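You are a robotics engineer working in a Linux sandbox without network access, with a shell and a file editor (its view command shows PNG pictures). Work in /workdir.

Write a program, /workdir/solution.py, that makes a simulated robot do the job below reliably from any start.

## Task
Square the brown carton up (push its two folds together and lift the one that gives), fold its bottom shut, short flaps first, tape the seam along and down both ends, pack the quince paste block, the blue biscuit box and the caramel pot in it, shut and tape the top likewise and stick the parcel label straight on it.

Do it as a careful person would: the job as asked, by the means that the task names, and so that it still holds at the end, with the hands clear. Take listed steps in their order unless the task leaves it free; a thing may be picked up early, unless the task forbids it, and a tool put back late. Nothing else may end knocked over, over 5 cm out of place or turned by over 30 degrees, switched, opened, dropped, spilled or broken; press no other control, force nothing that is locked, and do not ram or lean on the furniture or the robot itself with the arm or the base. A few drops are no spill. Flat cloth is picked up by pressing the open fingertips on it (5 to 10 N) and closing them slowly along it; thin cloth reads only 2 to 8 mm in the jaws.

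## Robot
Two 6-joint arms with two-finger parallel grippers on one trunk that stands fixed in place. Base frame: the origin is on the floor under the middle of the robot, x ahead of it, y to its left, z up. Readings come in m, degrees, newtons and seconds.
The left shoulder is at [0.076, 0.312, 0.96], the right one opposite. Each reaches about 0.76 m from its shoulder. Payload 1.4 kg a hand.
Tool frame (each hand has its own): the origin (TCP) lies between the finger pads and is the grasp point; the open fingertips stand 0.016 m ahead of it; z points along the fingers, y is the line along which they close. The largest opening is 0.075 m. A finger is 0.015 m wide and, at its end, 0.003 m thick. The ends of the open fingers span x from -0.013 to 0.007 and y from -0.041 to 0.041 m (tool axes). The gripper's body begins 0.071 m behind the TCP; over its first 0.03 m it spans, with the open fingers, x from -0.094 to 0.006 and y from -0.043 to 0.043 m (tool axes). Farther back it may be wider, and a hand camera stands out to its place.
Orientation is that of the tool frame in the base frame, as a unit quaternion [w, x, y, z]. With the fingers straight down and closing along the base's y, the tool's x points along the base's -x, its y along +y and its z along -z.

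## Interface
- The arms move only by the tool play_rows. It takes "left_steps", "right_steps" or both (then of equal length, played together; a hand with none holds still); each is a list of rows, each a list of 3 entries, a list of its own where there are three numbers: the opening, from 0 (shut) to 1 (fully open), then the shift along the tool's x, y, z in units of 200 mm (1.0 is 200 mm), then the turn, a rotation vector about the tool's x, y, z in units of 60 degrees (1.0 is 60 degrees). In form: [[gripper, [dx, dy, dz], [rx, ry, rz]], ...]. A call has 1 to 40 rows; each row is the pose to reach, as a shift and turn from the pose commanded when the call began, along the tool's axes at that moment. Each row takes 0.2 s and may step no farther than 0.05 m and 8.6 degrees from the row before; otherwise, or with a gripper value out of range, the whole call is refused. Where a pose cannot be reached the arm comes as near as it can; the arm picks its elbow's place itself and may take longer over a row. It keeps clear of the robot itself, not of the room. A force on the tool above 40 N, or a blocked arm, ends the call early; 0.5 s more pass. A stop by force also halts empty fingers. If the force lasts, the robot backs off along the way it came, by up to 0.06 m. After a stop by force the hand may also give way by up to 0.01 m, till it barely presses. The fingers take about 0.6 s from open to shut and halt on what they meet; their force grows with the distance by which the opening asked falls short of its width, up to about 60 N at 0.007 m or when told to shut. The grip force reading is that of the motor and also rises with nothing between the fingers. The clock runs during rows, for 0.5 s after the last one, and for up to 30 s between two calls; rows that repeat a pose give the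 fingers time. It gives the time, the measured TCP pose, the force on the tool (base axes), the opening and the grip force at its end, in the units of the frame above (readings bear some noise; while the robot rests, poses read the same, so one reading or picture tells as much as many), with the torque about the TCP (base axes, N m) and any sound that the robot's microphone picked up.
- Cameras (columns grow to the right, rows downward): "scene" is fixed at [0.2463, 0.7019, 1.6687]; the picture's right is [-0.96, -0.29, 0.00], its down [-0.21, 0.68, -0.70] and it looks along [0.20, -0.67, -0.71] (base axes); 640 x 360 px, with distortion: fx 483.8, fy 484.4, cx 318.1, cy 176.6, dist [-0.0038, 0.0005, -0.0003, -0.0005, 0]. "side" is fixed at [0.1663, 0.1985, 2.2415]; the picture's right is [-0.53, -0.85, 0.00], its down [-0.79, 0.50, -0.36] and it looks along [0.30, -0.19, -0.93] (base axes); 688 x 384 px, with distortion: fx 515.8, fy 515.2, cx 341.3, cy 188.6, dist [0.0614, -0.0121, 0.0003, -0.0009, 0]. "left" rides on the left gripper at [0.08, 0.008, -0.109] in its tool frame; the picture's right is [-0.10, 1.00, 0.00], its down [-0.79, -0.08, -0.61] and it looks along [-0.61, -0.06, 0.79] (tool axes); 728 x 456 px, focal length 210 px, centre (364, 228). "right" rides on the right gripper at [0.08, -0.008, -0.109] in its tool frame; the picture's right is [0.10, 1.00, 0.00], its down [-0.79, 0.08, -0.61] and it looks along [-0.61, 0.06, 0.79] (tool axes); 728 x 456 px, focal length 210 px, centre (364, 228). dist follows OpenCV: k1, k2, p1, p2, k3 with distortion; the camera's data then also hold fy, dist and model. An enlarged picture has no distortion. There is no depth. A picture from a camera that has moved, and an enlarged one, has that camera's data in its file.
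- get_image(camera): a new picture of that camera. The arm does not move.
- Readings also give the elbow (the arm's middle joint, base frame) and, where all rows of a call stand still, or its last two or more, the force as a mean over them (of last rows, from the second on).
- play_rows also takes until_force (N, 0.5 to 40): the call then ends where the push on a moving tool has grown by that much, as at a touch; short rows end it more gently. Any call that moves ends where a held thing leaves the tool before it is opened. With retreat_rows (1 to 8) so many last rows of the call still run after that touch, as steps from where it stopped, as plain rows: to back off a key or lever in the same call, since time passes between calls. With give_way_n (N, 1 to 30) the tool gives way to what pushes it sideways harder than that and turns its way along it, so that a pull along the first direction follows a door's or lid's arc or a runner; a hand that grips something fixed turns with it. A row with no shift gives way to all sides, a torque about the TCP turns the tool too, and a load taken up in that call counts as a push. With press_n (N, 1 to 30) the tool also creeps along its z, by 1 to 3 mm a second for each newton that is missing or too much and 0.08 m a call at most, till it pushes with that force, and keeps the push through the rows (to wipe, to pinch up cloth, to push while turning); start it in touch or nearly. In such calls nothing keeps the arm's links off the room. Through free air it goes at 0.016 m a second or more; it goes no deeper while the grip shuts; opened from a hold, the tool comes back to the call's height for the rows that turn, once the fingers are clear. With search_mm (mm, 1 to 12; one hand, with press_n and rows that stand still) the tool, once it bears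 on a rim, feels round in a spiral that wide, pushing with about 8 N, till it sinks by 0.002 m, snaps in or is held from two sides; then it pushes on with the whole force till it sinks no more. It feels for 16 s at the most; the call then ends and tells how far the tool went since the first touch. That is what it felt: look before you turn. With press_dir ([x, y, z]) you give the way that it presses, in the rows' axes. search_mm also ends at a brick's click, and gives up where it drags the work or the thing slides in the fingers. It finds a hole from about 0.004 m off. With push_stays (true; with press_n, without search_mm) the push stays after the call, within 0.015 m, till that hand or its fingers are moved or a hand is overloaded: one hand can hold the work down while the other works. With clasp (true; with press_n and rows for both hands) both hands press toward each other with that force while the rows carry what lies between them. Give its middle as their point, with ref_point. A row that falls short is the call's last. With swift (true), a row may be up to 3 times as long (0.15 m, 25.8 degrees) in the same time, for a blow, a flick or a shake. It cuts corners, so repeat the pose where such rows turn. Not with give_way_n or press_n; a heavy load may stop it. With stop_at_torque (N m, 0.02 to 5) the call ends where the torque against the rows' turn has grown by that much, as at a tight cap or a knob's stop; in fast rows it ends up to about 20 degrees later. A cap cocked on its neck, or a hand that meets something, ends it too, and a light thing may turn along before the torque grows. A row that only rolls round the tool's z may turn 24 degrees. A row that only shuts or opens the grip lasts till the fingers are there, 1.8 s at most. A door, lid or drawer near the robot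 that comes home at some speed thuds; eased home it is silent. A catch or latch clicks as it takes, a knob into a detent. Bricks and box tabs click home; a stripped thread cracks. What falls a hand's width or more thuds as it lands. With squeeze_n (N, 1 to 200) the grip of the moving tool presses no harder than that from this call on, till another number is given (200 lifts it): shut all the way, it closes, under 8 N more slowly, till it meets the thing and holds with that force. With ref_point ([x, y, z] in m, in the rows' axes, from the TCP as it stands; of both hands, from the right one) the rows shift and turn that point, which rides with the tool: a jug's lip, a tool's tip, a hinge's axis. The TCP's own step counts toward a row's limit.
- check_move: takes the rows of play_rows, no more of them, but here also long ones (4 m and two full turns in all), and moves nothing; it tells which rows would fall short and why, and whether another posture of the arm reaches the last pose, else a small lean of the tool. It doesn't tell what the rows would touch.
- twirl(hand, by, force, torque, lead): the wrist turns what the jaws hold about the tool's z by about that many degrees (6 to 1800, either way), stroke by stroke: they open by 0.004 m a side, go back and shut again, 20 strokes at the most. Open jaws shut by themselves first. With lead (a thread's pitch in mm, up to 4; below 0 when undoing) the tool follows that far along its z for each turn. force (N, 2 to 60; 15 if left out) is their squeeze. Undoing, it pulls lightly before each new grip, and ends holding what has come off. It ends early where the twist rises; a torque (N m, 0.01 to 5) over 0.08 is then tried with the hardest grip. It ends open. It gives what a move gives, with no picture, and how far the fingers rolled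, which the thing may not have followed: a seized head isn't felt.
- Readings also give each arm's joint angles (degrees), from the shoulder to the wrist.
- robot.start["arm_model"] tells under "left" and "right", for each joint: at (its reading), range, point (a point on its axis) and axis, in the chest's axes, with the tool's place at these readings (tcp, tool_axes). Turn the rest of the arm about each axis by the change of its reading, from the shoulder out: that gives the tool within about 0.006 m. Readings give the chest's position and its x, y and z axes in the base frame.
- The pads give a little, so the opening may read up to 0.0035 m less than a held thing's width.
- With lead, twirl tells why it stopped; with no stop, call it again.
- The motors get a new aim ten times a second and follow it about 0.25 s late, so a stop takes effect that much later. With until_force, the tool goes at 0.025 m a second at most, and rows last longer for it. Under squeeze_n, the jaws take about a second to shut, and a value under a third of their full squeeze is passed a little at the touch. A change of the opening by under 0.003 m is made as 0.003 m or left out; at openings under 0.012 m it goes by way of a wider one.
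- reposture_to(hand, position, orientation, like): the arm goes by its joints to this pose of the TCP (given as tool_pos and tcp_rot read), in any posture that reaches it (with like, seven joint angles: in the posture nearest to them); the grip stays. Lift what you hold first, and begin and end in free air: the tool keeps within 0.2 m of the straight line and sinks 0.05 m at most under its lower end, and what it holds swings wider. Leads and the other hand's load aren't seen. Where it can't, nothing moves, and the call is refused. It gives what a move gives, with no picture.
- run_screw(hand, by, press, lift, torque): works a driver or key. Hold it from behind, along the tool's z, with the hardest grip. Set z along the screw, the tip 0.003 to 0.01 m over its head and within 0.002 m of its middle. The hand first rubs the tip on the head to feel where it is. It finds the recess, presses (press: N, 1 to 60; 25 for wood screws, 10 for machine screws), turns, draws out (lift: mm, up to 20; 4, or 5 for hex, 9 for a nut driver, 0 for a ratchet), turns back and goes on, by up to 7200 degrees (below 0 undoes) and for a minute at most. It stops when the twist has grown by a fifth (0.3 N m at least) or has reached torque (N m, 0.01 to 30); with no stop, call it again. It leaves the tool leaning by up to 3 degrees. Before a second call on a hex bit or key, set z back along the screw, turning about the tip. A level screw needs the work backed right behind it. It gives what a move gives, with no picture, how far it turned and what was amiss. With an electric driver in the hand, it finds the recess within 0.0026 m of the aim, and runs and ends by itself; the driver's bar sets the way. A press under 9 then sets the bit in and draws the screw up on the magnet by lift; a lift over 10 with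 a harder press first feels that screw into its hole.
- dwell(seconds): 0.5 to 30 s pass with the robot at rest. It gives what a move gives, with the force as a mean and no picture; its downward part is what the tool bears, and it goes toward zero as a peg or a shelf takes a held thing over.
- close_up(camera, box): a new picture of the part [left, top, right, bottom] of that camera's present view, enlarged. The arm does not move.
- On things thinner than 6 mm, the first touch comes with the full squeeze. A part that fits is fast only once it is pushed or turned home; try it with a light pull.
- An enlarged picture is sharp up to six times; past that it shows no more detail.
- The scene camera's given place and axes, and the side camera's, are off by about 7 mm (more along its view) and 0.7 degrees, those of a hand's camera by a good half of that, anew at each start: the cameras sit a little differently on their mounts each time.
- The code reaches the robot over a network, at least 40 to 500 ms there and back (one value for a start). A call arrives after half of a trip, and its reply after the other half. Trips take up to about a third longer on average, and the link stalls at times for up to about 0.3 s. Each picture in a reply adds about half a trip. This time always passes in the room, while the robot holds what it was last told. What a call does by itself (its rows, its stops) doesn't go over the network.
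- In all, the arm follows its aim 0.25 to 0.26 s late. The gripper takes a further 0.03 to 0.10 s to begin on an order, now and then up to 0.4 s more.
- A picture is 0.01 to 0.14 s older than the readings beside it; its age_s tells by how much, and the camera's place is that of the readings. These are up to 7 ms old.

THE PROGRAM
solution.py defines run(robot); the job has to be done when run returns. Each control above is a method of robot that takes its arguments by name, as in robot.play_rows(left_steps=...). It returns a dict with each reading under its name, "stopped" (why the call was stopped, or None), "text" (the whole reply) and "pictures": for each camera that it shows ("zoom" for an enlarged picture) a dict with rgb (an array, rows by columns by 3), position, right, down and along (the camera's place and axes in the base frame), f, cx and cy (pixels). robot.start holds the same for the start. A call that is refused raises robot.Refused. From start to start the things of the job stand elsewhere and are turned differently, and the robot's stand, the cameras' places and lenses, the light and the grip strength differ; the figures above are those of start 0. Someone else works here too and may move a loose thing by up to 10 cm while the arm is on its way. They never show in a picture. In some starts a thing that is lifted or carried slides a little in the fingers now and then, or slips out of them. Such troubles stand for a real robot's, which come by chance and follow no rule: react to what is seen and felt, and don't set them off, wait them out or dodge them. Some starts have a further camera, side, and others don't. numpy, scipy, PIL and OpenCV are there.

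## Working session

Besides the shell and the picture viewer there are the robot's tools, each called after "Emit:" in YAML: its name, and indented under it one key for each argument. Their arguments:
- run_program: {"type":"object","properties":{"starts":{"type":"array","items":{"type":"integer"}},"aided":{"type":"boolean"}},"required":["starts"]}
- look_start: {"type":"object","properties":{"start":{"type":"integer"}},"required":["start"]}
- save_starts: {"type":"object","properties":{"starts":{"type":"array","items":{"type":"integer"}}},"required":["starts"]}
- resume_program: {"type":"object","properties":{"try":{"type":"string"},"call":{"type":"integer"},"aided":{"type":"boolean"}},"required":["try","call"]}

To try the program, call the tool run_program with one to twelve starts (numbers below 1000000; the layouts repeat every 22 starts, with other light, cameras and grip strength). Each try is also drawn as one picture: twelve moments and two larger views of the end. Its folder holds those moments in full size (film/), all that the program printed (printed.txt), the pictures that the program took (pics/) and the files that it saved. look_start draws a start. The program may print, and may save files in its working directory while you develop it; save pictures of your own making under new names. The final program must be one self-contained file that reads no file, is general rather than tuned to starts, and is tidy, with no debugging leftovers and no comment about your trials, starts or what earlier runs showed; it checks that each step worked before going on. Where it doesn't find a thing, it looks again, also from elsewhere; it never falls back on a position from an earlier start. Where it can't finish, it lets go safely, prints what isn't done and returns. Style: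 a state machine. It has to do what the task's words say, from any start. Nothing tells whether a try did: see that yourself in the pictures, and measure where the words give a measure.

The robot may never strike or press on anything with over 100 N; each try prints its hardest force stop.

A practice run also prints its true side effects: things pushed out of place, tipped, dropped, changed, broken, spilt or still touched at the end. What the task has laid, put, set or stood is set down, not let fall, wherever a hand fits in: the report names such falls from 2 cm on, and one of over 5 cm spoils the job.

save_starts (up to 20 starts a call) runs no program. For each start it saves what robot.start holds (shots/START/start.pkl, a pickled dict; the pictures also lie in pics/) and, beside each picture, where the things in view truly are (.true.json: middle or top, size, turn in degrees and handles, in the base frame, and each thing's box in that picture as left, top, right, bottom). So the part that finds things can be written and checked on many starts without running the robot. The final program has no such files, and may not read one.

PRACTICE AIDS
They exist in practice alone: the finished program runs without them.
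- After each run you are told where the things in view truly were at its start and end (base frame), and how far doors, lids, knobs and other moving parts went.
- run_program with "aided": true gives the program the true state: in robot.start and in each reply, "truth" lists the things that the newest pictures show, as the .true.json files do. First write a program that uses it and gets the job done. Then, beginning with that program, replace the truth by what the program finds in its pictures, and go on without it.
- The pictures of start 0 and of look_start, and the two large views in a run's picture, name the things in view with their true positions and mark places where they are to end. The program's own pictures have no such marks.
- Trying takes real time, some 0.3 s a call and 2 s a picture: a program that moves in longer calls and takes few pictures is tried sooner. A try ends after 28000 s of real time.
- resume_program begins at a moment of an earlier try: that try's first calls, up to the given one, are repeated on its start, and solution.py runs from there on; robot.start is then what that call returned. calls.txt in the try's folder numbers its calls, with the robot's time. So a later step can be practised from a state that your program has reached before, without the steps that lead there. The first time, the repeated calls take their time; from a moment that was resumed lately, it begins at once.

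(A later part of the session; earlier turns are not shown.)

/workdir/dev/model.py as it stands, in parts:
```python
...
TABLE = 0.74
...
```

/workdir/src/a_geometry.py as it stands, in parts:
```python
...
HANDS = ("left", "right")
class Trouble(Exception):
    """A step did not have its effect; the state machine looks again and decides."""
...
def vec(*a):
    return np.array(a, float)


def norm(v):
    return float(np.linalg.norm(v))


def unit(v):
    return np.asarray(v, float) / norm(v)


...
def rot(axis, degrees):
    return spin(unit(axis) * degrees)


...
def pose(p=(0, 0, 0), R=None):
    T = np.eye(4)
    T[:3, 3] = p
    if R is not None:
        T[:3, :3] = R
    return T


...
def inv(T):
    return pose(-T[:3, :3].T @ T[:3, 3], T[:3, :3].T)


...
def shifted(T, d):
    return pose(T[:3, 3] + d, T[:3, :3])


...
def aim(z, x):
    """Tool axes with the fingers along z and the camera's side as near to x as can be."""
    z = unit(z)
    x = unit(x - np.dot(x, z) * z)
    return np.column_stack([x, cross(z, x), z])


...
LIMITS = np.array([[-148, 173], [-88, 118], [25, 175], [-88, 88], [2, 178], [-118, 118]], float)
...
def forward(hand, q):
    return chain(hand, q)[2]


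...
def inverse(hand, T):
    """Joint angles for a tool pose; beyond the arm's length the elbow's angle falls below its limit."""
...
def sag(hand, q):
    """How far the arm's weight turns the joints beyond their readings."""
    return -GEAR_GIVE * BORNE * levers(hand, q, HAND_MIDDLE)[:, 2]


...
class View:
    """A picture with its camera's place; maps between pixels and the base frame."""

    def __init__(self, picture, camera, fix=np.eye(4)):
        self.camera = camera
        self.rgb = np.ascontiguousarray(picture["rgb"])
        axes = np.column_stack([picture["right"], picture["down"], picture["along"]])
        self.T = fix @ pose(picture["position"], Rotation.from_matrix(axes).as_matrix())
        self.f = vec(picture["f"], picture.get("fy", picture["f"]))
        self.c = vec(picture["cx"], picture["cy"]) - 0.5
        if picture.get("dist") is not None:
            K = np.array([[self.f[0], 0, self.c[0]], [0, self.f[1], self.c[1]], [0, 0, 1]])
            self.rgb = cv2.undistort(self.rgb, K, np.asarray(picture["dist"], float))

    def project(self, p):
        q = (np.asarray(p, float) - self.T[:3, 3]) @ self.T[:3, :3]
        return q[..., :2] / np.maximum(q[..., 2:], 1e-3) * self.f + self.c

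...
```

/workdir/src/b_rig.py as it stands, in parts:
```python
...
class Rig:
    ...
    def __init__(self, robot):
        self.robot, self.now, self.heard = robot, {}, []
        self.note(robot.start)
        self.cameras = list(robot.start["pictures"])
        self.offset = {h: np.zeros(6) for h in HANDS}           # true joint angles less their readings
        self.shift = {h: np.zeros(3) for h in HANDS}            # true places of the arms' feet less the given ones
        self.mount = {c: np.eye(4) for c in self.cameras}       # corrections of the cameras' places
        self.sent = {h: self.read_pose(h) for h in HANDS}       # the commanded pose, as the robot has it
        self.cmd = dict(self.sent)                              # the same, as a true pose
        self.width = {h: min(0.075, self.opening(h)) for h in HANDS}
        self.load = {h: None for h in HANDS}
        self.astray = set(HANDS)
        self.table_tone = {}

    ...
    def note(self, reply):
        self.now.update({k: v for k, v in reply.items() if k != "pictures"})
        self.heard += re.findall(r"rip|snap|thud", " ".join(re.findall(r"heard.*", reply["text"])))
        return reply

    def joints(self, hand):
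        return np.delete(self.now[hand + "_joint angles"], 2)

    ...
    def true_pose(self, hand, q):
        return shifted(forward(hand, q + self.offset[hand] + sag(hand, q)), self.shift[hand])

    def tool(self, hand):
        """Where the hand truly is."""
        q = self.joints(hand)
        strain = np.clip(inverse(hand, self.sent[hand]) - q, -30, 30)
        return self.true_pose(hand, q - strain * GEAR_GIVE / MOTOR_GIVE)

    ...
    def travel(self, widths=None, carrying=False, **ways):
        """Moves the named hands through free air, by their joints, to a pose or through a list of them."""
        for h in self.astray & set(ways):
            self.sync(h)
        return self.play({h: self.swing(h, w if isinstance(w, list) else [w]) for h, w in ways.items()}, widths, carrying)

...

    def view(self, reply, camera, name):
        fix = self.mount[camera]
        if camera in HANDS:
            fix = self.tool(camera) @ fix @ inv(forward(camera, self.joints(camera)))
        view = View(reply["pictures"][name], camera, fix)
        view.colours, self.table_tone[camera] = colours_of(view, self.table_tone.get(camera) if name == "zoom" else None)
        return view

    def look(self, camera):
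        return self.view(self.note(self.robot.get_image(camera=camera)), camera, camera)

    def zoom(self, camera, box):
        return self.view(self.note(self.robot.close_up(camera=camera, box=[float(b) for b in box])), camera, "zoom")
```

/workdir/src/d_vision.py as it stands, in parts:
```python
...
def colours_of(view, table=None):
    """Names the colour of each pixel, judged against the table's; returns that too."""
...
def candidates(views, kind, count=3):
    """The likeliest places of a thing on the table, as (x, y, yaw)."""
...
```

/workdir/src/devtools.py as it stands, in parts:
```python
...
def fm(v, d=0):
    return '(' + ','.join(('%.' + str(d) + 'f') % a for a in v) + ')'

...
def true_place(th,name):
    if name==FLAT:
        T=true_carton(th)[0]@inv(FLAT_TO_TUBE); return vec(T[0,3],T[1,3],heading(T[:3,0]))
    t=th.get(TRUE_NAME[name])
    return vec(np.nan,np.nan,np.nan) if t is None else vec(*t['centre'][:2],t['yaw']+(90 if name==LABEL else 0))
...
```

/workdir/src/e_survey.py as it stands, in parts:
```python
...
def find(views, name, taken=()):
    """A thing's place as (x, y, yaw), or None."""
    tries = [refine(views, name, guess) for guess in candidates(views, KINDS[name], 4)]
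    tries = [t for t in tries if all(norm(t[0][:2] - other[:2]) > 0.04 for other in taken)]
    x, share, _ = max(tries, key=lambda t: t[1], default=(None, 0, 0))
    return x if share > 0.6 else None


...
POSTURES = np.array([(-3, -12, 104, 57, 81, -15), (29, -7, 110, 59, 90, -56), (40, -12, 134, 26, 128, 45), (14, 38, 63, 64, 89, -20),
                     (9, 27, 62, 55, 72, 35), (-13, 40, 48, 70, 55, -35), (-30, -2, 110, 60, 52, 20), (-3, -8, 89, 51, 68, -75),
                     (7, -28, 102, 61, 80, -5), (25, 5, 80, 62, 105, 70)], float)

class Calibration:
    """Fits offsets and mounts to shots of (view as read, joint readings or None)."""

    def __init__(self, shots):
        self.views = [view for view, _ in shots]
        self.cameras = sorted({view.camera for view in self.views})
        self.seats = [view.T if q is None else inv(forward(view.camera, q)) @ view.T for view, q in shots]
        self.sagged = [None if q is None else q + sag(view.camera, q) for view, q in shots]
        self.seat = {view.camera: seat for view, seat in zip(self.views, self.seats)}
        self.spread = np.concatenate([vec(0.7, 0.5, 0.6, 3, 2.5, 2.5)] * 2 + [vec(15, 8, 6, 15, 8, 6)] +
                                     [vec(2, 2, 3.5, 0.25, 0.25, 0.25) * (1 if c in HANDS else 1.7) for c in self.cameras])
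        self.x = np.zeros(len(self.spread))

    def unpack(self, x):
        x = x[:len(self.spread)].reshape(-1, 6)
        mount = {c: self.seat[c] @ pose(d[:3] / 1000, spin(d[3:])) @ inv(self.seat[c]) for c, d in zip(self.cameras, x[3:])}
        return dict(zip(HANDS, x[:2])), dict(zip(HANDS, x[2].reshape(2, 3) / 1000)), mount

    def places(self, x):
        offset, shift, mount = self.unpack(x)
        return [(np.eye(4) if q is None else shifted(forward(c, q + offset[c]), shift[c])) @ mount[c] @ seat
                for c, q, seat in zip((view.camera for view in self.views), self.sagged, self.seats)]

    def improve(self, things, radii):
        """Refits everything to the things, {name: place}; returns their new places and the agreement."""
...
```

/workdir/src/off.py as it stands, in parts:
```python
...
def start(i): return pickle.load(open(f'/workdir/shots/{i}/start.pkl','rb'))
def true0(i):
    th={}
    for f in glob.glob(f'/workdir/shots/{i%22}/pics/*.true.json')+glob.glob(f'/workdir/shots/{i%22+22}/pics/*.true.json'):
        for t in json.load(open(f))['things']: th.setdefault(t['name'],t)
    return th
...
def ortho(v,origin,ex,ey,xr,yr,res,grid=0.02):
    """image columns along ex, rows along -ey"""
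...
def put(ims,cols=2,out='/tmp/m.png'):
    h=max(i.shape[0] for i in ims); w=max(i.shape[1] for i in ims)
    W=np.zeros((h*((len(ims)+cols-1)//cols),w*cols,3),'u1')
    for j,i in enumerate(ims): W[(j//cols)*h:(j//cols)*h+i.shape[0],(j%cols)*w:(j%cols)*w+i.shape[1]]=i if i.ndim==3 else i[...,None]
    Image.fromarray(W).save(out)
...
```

```bash
cd /workdir; cat mont.py; ls runs/053_start13; ls shots/0 shots/0/pics; python3 -c "
import json
d=json.load(open('shots/0/pics/'+[f for f in __import__('os').listdir('shots/0/pics') if f.endswith('scene.true.json')][0]))
for t in d['things']: print({k:v for k,v in t.items() if k!='box'})
"
```

```text
import sys
from PIL import Image, ImageDraw
def mont(files,out,cols=3,size=None):
    ims=[Image.open(f).convert('RGB') for f in files]
    if size: ims=[im.resize((size,int(size*im.size[1]/im.size[0]))) for im in ims]
    w=max(i.size[0] for i in ims); h=max(i.size[1] for i in ims)
    W=Image.new('RGB',(w*cols,h*((len(ims)+cols-1)//cols)))
    for j,im in enumerate(ims):
        W.paste(im,((j%cols)*w,(j//cols)*h))
        ImageDraw.Draw(W).text(((j%cols)*w+3,(j//cols)*h+3),files[j].split('/')[-1],fill=(255,255,0))
    W.save(out)
if __name__=='__main__':
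    a=sys.argv[1:]
    cols=3; size=None; out='/tmp/m.png'
    while a[0].startswith('-'):
        if a[0]=='-c': cols=int(a[1])
        if a[0]=='-s': size=int(a[1])
        if a[0]=='-o': out=a[1]
        a=a[2:]
    mont(a,out,cols,size)
calls.txt
film
film.png
marks.pkl
pics
printed.txt
shots.pkl
solution.py
survey.pkl
shots/0:
pics
start.pkl

shots/0/pics:
000_left.json
000_left.png
000_left.true.json
000_right.json
000_right.png
000_right.true.json
000_scene.json
000_scene.png
000_scene.true.json
000_side.json
000_side.png
000_side.true.json
{'name': 'brown carton', 'centre': [0.511, -0.118, 0.742], 'size': [0.21, 0.101, 0.004], 'yaw': -80.0, 'tilt': 0, 'foot_top_z': [0.74, 0.743]}
{'name': 'quince paste block', 'centre': [0.629, 0.25, 0.758], 'size': [0.1, 0.052, 0.036], 'yaw': 25.0, 'tilt': 0, 'foot_top_z': [0.74, 0.776]}
{'name': 'brown carton inside', 'top': [0.467, -0.125, 0.813], 'size': [0.198, 0.128], 'yaw': -80.0}
{'name': 'blue biscuit box', 'centre': [0.497, 0.12, 0.761], 'size': [0.11, 0.05, 0.042], 'yaw': -5.0, 'tilt': 0, 'foot_top_z': [0.74, 0.782]}
{'name': 'caramel pot', 'centre': [0.458, 0.241, 0.764], 'size': [0.054, 0.054, 0.048], 'yaw': 73.0, 'tilt': 0, 'foot_top_z': [0.74, 0.788]}
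{'name': 'parcel label', 'centre': [0.722, 0.029, 0.815], 'size': [0.076, 0.114, 0.0], 'yaw': -103.0, 'tilt': 0, 'foot_top_z': [0.814, 0.816]}
{'name': 'brown carton left bottom flap', 'centre': [0.424, -0.097, 0.748], 'handles': [[0.401, -0.124, 0.749]], 'moves': 'turns', 'axis': [0.17, -0.99, 0.03], 'pivot': [0.459, -0.091, 0.748], 'now': 0.0, 'shut_open': [90.0, 0.0]}
{'name': 'brown carton front bottom flap', 'centre': [0.426, -0.132, 0.742], 'handles': [[0.393, -0.103, 0.742]], 'moves': 'turns', 'axis': [-0.17, 0.99, 0.0], 'pivot': [0.461, -0.126, 0.742], 'now': 0.0, 'shut_open': [90.0, 0.0]}
{'name': 'brown carton left wall', 'centre': [0.505, -0.083, 0.748], 'moves': 'turns', 'axis': [-0.99, -0.17, 0.0], 'pivot': [0.517, -0.152, 0.749], 'now': 2.0, 'shut_open': [90.0, 0.0]}
{'name': 'brown carton back bottom flap', 'centre': [0.449, -0.27, 0.751], 'handles': [[0.428, -0.308, 0.751]], 'moves': 'turns', 'axis': [0.17, -0.99, 0.0], 'pivot': [0.485, -0.264, 0.751], 'now': 0.0, 'shut_open': [90.0, 0.0]}
{'name': 'brown carton back wall', 'centre': [0.534, -0.256, 0.751], 'moves': 'turns', 'axis': [-0.99, -0.17, 0.0], 'pivot': [0.552, -0.359, 0.749], 'now': 178.0, 'shut_open': [90.0, 0.0]}
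{'name': 'brown carton left top flap', 'centre': [0.586, -0.069, 0.748], 'handles': [[0.613, -0.065, 0.748]], 'moves': 'turns', 'axis': [-0.17, 0.99, -0.03], 'pivot': [0.551, -0.075, 0.748], 'now': 0.0, 'shut_open': [90.0, 0.0]}
{'name': 'brown carton front top flap', 'centre': [0.596, -0.103, 0.742], 'handles': [[0.623, -0.099, 0.742]], 'moves': 'turns', 'axis': [0.17, -0.99, 0.0], 'pivot': [0.561, -0.109, 0.742], 'now': 0.0, 'shut_open': [90.0, 0.0]}
{'name': 'brown carton back top flap', 'centre': [0.62, -0.241, 0.751], 'handles': [[0.646, -0.237, 0.751]], 'moves': 'turns', 'axis': [-0.17, 0.99, 0.0], 'pivot': [0.584, -0.247, 0.751], 'now': 0.0, 'shut_open': [90.0, 0.0]}
```

View /workdir/start0/pics/000_scene.png

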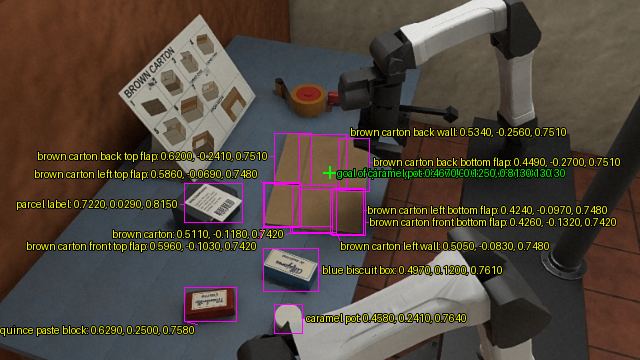

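```bash
cd /workdir/src; cat > /tmp/l.py <<'E'
exec(open('/workdir/src/off.py').read())
ims=[]
for i in range(22):
    th=true0(i); s=start(i)
    P={n:true_place(th,n) for n in (FLAT,GUN,LABEL,QUINCE,BISCUITS,POT)}
    print(i,' '.join('%s%s'%(n[0].upper(),fm(p*(100,100,1))) for n,p in P.items()))
    v=View(s['pictures']['scene'],'scene')
    im=ortho(v,(0,0,TABLE),-Y,X,(-0.6,0.8),(0.2,0.95),0.004,0)
    c=lambda p:(int((0.6-p[1])/0.004),int((0.95-p[0])/0.004))
    for x in (0.3,0.5,0.7):
        for y in (-0.4,-0.2,0,0.2,0.4): cv2.circle(im,c((x,y)),1,(255,255,0),-1)
    cv2.putText(im,str(i),(3,14),0,0.5,(255,255,255),1)
    ims.append(im)
put(ims,4)
E
python3 /tmp/l.py
```

```text
0 F(52,-19,10) T(nan,nan,nan) L(72,3,-13) Q(63,25,25) B(50,12,-5) C(46,24,73)
1 F(42,-13,-23) T(nan,nan,nan) L(62,19,-29) Q(47,32,143) B(40,16,11) C(50,21,-101)
2 F(50,-34,6) T(nan,nan,nan) L(66,-11,20) Q(40,-7,143) B(53,3,-80) C(39,12,-27)
3 F(47,-32,-7) T(nan,nan,nan) L(76,1,-21) Q(46,20,27) B(50,-1,64) C(58,13,35)
4 F(50,-25,-1) T(nan,nan,nan) L(70,-11,11) Q(42,15,79) B(53,6,1) C(72,16,160)
5 F(47,-34,18) T(nan,nan,nan) L(68,-5,-18) Q(38,-1,-116) B(45,16,-137) C(54,5,-176)
6 F(45,-24,-29) T(nan,nan,nan) L(68,14,28) Q(39,18,-8) B(52,25,111) C(55,3,-96)
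7 F(42,-21,8) T(nan,nan,nan) L(70,11,-11) Q(51,4,-140) B(57,18,-59) C(40,16,95)
8 F(54,-22,0) T(nan,nan,nan) L(76,-3,-10) Q(77,15,88) B(50,6,-56) C(48,17,-101)
9 F(56,-35,25) T(nan,nan,nan) L(72,1,25) Q(57,-7,159) B(53,20,-177) C(51,5,170)
10 F(47,-22,9) T(nan,nan,nan) L(64,4,-5) Q(46,4,-88) B(50,23,-64) C(33,13,-66)
11 F(49,-23,-0) T(53,-54,26) L(70,4,-10) Q(44,4,-58) B(52,21,54) C(54,8,161)
12 F(41,-35,-2) T(nan,nan,nan) L(65,-14,2) Q(38,-10,145) B(51,-8,-44) C(48,11,-102)
13 F(47,-15,-0) T(nan,nan,nan) L(66,11,0) Q(36,18,-178) B(61,28,-114) C(45,36,125)
14 F(47,-25,-0) T(nan,nan,nan) L(66,1,0) Q(59,16,172) B(40,18,178) C(63,-9,-176)
15 F(50,-27,-1) T(nan,nan,nan) L(71,-8,0) Q(66,10,-137) B(50,1,-131) C(55,23,-57)
16 F(54,-26,-9) T(nan,nan,nan) L(72,1,0) Q(43,0,-6) B(61,5,-167) C(38,14,163)
17 F(47,-22,14) T(nan,nan,nan) L(67,7,-3) Q(46,11,-156) B(68,21,-93) C(48,22,71)
18 F(52,-34,14) T(nan,nan,nan) L(66,-8,18) Q(38,-3,18) B(50,-6,-91) C(56,6,-84)
19 F(42,-15,-0) T(nan,nan,nan) L(62,11,0) Q(51,30,-148) B(32,16,138) C(38,33,-109)
20 F(50,-20,5) T(nan,nan,nan) L(63,5,-24) Q(35,8,-114) B(49,10,32) C(38,24,-4)
21 F(49,-20,27) T(nan,nan,nan) L(67,19,-10) Q(39,7,145) B(54,16,152) C(39,19,-143)
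```

View /tmp/m.png

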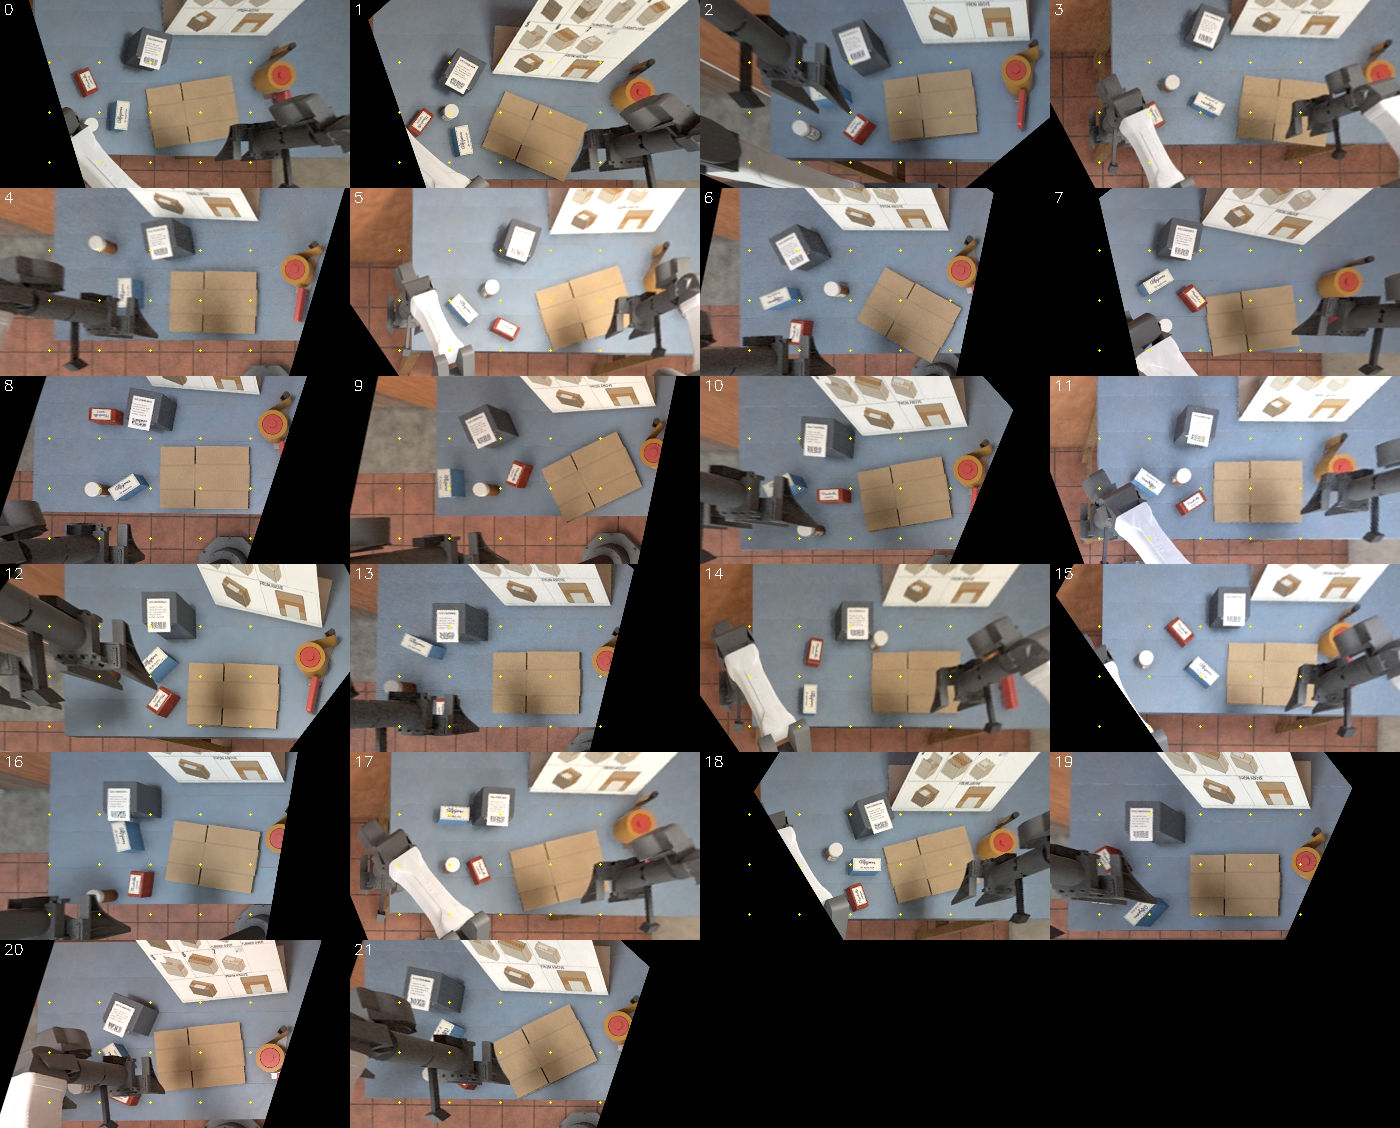

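```bash
cd /workdir/src; python3 - <<'E'
import re
s=open('b_rig.py').read()
old=s[s.index("    def view(self, reply, camera, name):"):]
new='''    def view(self, reply, camera, name):
        view = View(reply["pictures"][name], camera)
        if camera in HANDS:
            view.joints = self.joints(camera)
            view.seat = inv(forward(camera, view.joints)) @ view.T
        view.T = (self.tool(camera) if camera in HANDS else np.eye(4)) @ self.mount[camera] @ view.seat
        view.colours, self.table_tone[camera] = colours_of(view, self.table_tone.get(camera) if name == "zoom" else None)
        return view

    def look(self, camera):
        return self.view(self.note(self.robot.get_image(camera=camera)), camera, camera)

    def zoom(self, whole, point, radius):
        """An enlarged picture of the part of a view that shows a ball."""
        height, width = whole.colours.shape
        half = min(0.5, radius / norm(point - whole.T[:3, 3]) * whole.f[1] / height) * vec(width, height)
        middle = np.clip(whole.project(point), half, vec(width, height) - half)
        reply = self.robot.close_up(camera=whole.camera, box=[*(middle - half).tolist(), *(middle + half).tolist()])
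        return self.view(self.note(reply), whole.camera, "zoom")
'''
open('b_rig.py','w').write(s.replace(old,new))
s=open('a_geometry.py').read()
s=s.replace('''    def __init__(self, picture, camera, fix=np.eye(4)):
        self.camera = camera
''','''    def __init__(self, picture, camera):
        self.camera, self.joints, self.colours = camera, None, None
''').replace("self.T = fix @ pose(","self.T = self.seat = pose(")
open('a_geometry.py','w').write(s)
s=open('e_survey.py').read()
old=s[s.index("class Calibration:"):s.index("        self.spread = np.conc")]
new='''class Calibration:
    """Fits the joints' offsets, the arms' feet and the cameras' mounts to a set of views."""

    def __init__(self, views):
        self.views = views
        self.cameras = sorted({view.camera for view in views})
        self.sagged = [None if view.joints is None else view.joints + sag(view.camera, view.joints) for view in views]
        self.seat = {view.camera: view.seat for view in views}
'''
s=s.replace(old,new)
s=s.replace('''        return [(np.eye(4) if q is None else shifted(forward(c, q + offset[c]), shift[c])) @ mount[c] @ seat
                for c, q, seat in zip((view.camera for view in self.views), self.sagged, self.seats)]''','''        return [(np.eye(4) if q is None else shifted(forward(v.camera, q + offset[v.camera]), shift[v.camera])) @ mount[v.camera] @ v.seat
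                for v, q in zip(self.views, self.sagged)]''')
s+='''

def calibrate(rig, postures):
    """Looks round from the postures and corrects the rig; returns the views and the places of the things in them."""
    views = []
    for i, q in enumerate(postures):
        rig.travel({h: 0 for h in HANDS}, **{h: rig.true_pose(h, q) for h in HANDS})
        views += [rig.look(camera) for camera in rig.cameras if camera in HANDS or i % 6 == 0]
    for guess in candidates([view for view in views if view.joints is None], KINDS[FLAT]):
        calibration = Calibration(views)
        places, share = calibration.improve({FLAT: guess}, (40, 30, 20, 10, 5, 3))
        if share > 0.7:
            break
    else:
        raise Trouble("the flat carton is not to be seen")
    for name in (LABEL, GUN, BISCUITS, QUINCE, POT):
        place = find(views, name, places.values())
        if place is not None:
            places[name] = place
    places, _ = calibration.improve(places, (6, 3, 3))
    rig.offset, rig.shift, rig.mount = calibration.unpack(calibration.x)
    rig.cmd = {h: rig.true_pose(h, inverse(h, rig.sent[h])) for h in HANDS}
    return views, places
'''
open('e_survey.py','w').write(s)
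E
cat > /tmp/t.py <<'E'
exec(open('/workdir/src/off.py').read())
exec(open('/workdir/dev/clear.py').read().split('def arm_balls')[0])
for h,cam,tg in (('left',(0.29,0.30,1.14),(0.47,0.02,0.82)),('right',(0.29,-0.38,1.14),(0.47,-0.10,0.82))):
    d=unit(vec(*tg)-vec(*cam))
    best=[]
    for roll in range(-90,91,15):
      for off in (5,15,25):
        A=aim(d,rot(d,roll)@-Z); R=A@rot(Y,off)
        T=pose(vec(*cam)-R@vec(.08,0,-.109),R); q=inverse(h,T)
        best.append((np.minimum(q-LIMITS[:,0],LIMITS[:,1]-q).min(),roll,off,fm(q),fm(T[:3,3]*1000)))
    for b in sorted(best)[::-1][:6]: print(h,b)
for q in POSTURES[[0,6]]: print(fm(forward('left',q)[:3,3]*1000),fm(forward('left',q)[:3,2],2))
E
python3 /tmp/t.py
```

```text
left (np.float64(37.40760706581159), 60, 25, '(34,-28,119,51,98,-77)', '(327,200,1058)')
left (np.float64(34.584243890456975), 60, 15, '(31,-31,118,53,86,-80)', '(313,186,1070)')
left (np.float64(31.064614404139064), 60, 5, '(26,-33,115,57,73,-83)', '(297,177,1085)')
left (np.float64(29.51903281666648), 45, 25, '(30,-20,109,58,94,-66)', '(333,199,1062)')
left (np.float64(29.104779446534593), 45, 15, '(28,-23,108,59,83,-68)', '(323,185,1078)')
left (np.float64(28.175664844560117), 45, 5, '(24,-26,107,60,71,-70)', '(312,174,1096)')
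right (np.float64(26.4384380311117), -45, 25, '(9,-25,112,62,82,-84)', '(333,-279,1062)')
right (np.float64(21.939607209641736), -45, 15, '(4,-26,109,66,70,-88)', '(323,-265,1078)')
right (np.float64(21.140705683938364), -60, 25, '(9,-35,122,54,82,-97)', '(327,-280,1058)')
right (np.float64(18.80487534594812), -30, 25, '(7,-16,102,69,80,-73)', '(339,-279,1065)')
right (np.float64(16.60937094541964), -30, 15, '(3,-17,99,71,69,-76)', '(334,-266,1083)')
right (np.float64(16.055587746982482), -60, 15, '(3,-35,118,62,69,-102)', '(313,-266,1070)')
(360,301,1042) (0.52,-0.13,-0.85)
(345,332,1005) (0.45,-0.45,-0.77)
```

```bash
cd /workdir/src; cat > /tmp/t.py <<'E'
exec(open('/workdir/src/off.py').read())
s=start(0); rng=np.random.default_rng(0)
Pz=np.array([(x,y,z) for x in (.32,.45,.58) for y in (-.26,-.13,0,.15) for z in (.74,.86,.98)])
for h in HANDS:
    v=View(s['pictures'][h],h); q0=np.delete(s[h+'_joint angles'],2); seat=inv(forward(h,q0))@v.T
    best=[]
    for k in range(30000):
        q=np.round(rng.uniform((-30,-35,70,30,40,-60),(40,10,130,75,130,60)))
        T=forward(h,q); p=T[:3,3]
        if p[2]<1.05 or (p[1]<0.24 if h=='left' else p[1]>-0.33) or p[0]<0.27: continue
        v.T=T@seat; uv=v.project(Pz)
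        ok=(uv[:,0]>10)&(uv[:,0]<718)&(uv[:,1]>10)&(uv[:,1]<215+np.clip(np.abs(uv[:,0]-364)-120,0,200))
        best.append((ok.sum()-2*abs(p[2]-1.06)*10-abs(q[5])/30,ok.sum(),fm(q),fm(p*1000),fm(v.T[:3,3]*1000),fm(T[:3,2],2)))
    for b in sorted(best)[::-1][:4]: print(h,b[1:])
E
python3 /tmp/t.py
```

```text
left (np.int64(35), '(-3,-23,100,74,67,1)', '(277,246,1097)', '(156,288,1144)', '(0.47,-0.37,-0.81)')
left (np.int64(34), '(4,-34,117,53,82,-3)', '(301,262,1066)', '(171,298,1087)', '(0.68,-0.19,-0.71)')
left (np.int64(34), '(-11,-20,104,70,67,-7)', '(296,285,1068)', '(174,321,1118)', '(0.47,-0.31,-0.83)')
left (np.int64(34), '(-8,-20,109,57,63,-14)', '(332,272,1060)', '(211,329,1089)', '(0.56,-0.38,-0.74)')
right (np.int64(34), '(-24,-28,101,72,60,-38)', '(283,-334,1113)', '(162,-393,1134)', '(0.66,0.25,-0.71)')
right (np.int64(33), '(-26,-22,98,69,62,-36)', '(308,-359,1111)', '(184,-409,1135)', '(0.66,0.20,-0.72)')
right (np.int64(33), '(-18,-31,105,65,66,-38)', '(294,-331,1110)', '(175,-392,1130)', '(0.70,0.20,-0.69)')
right (np.int64(32), '(-26,-20,107,60,55,-34)', '(329,-348,1073)', '(207,-405,1090)', '(0.65,0.32,-0.69)')
```

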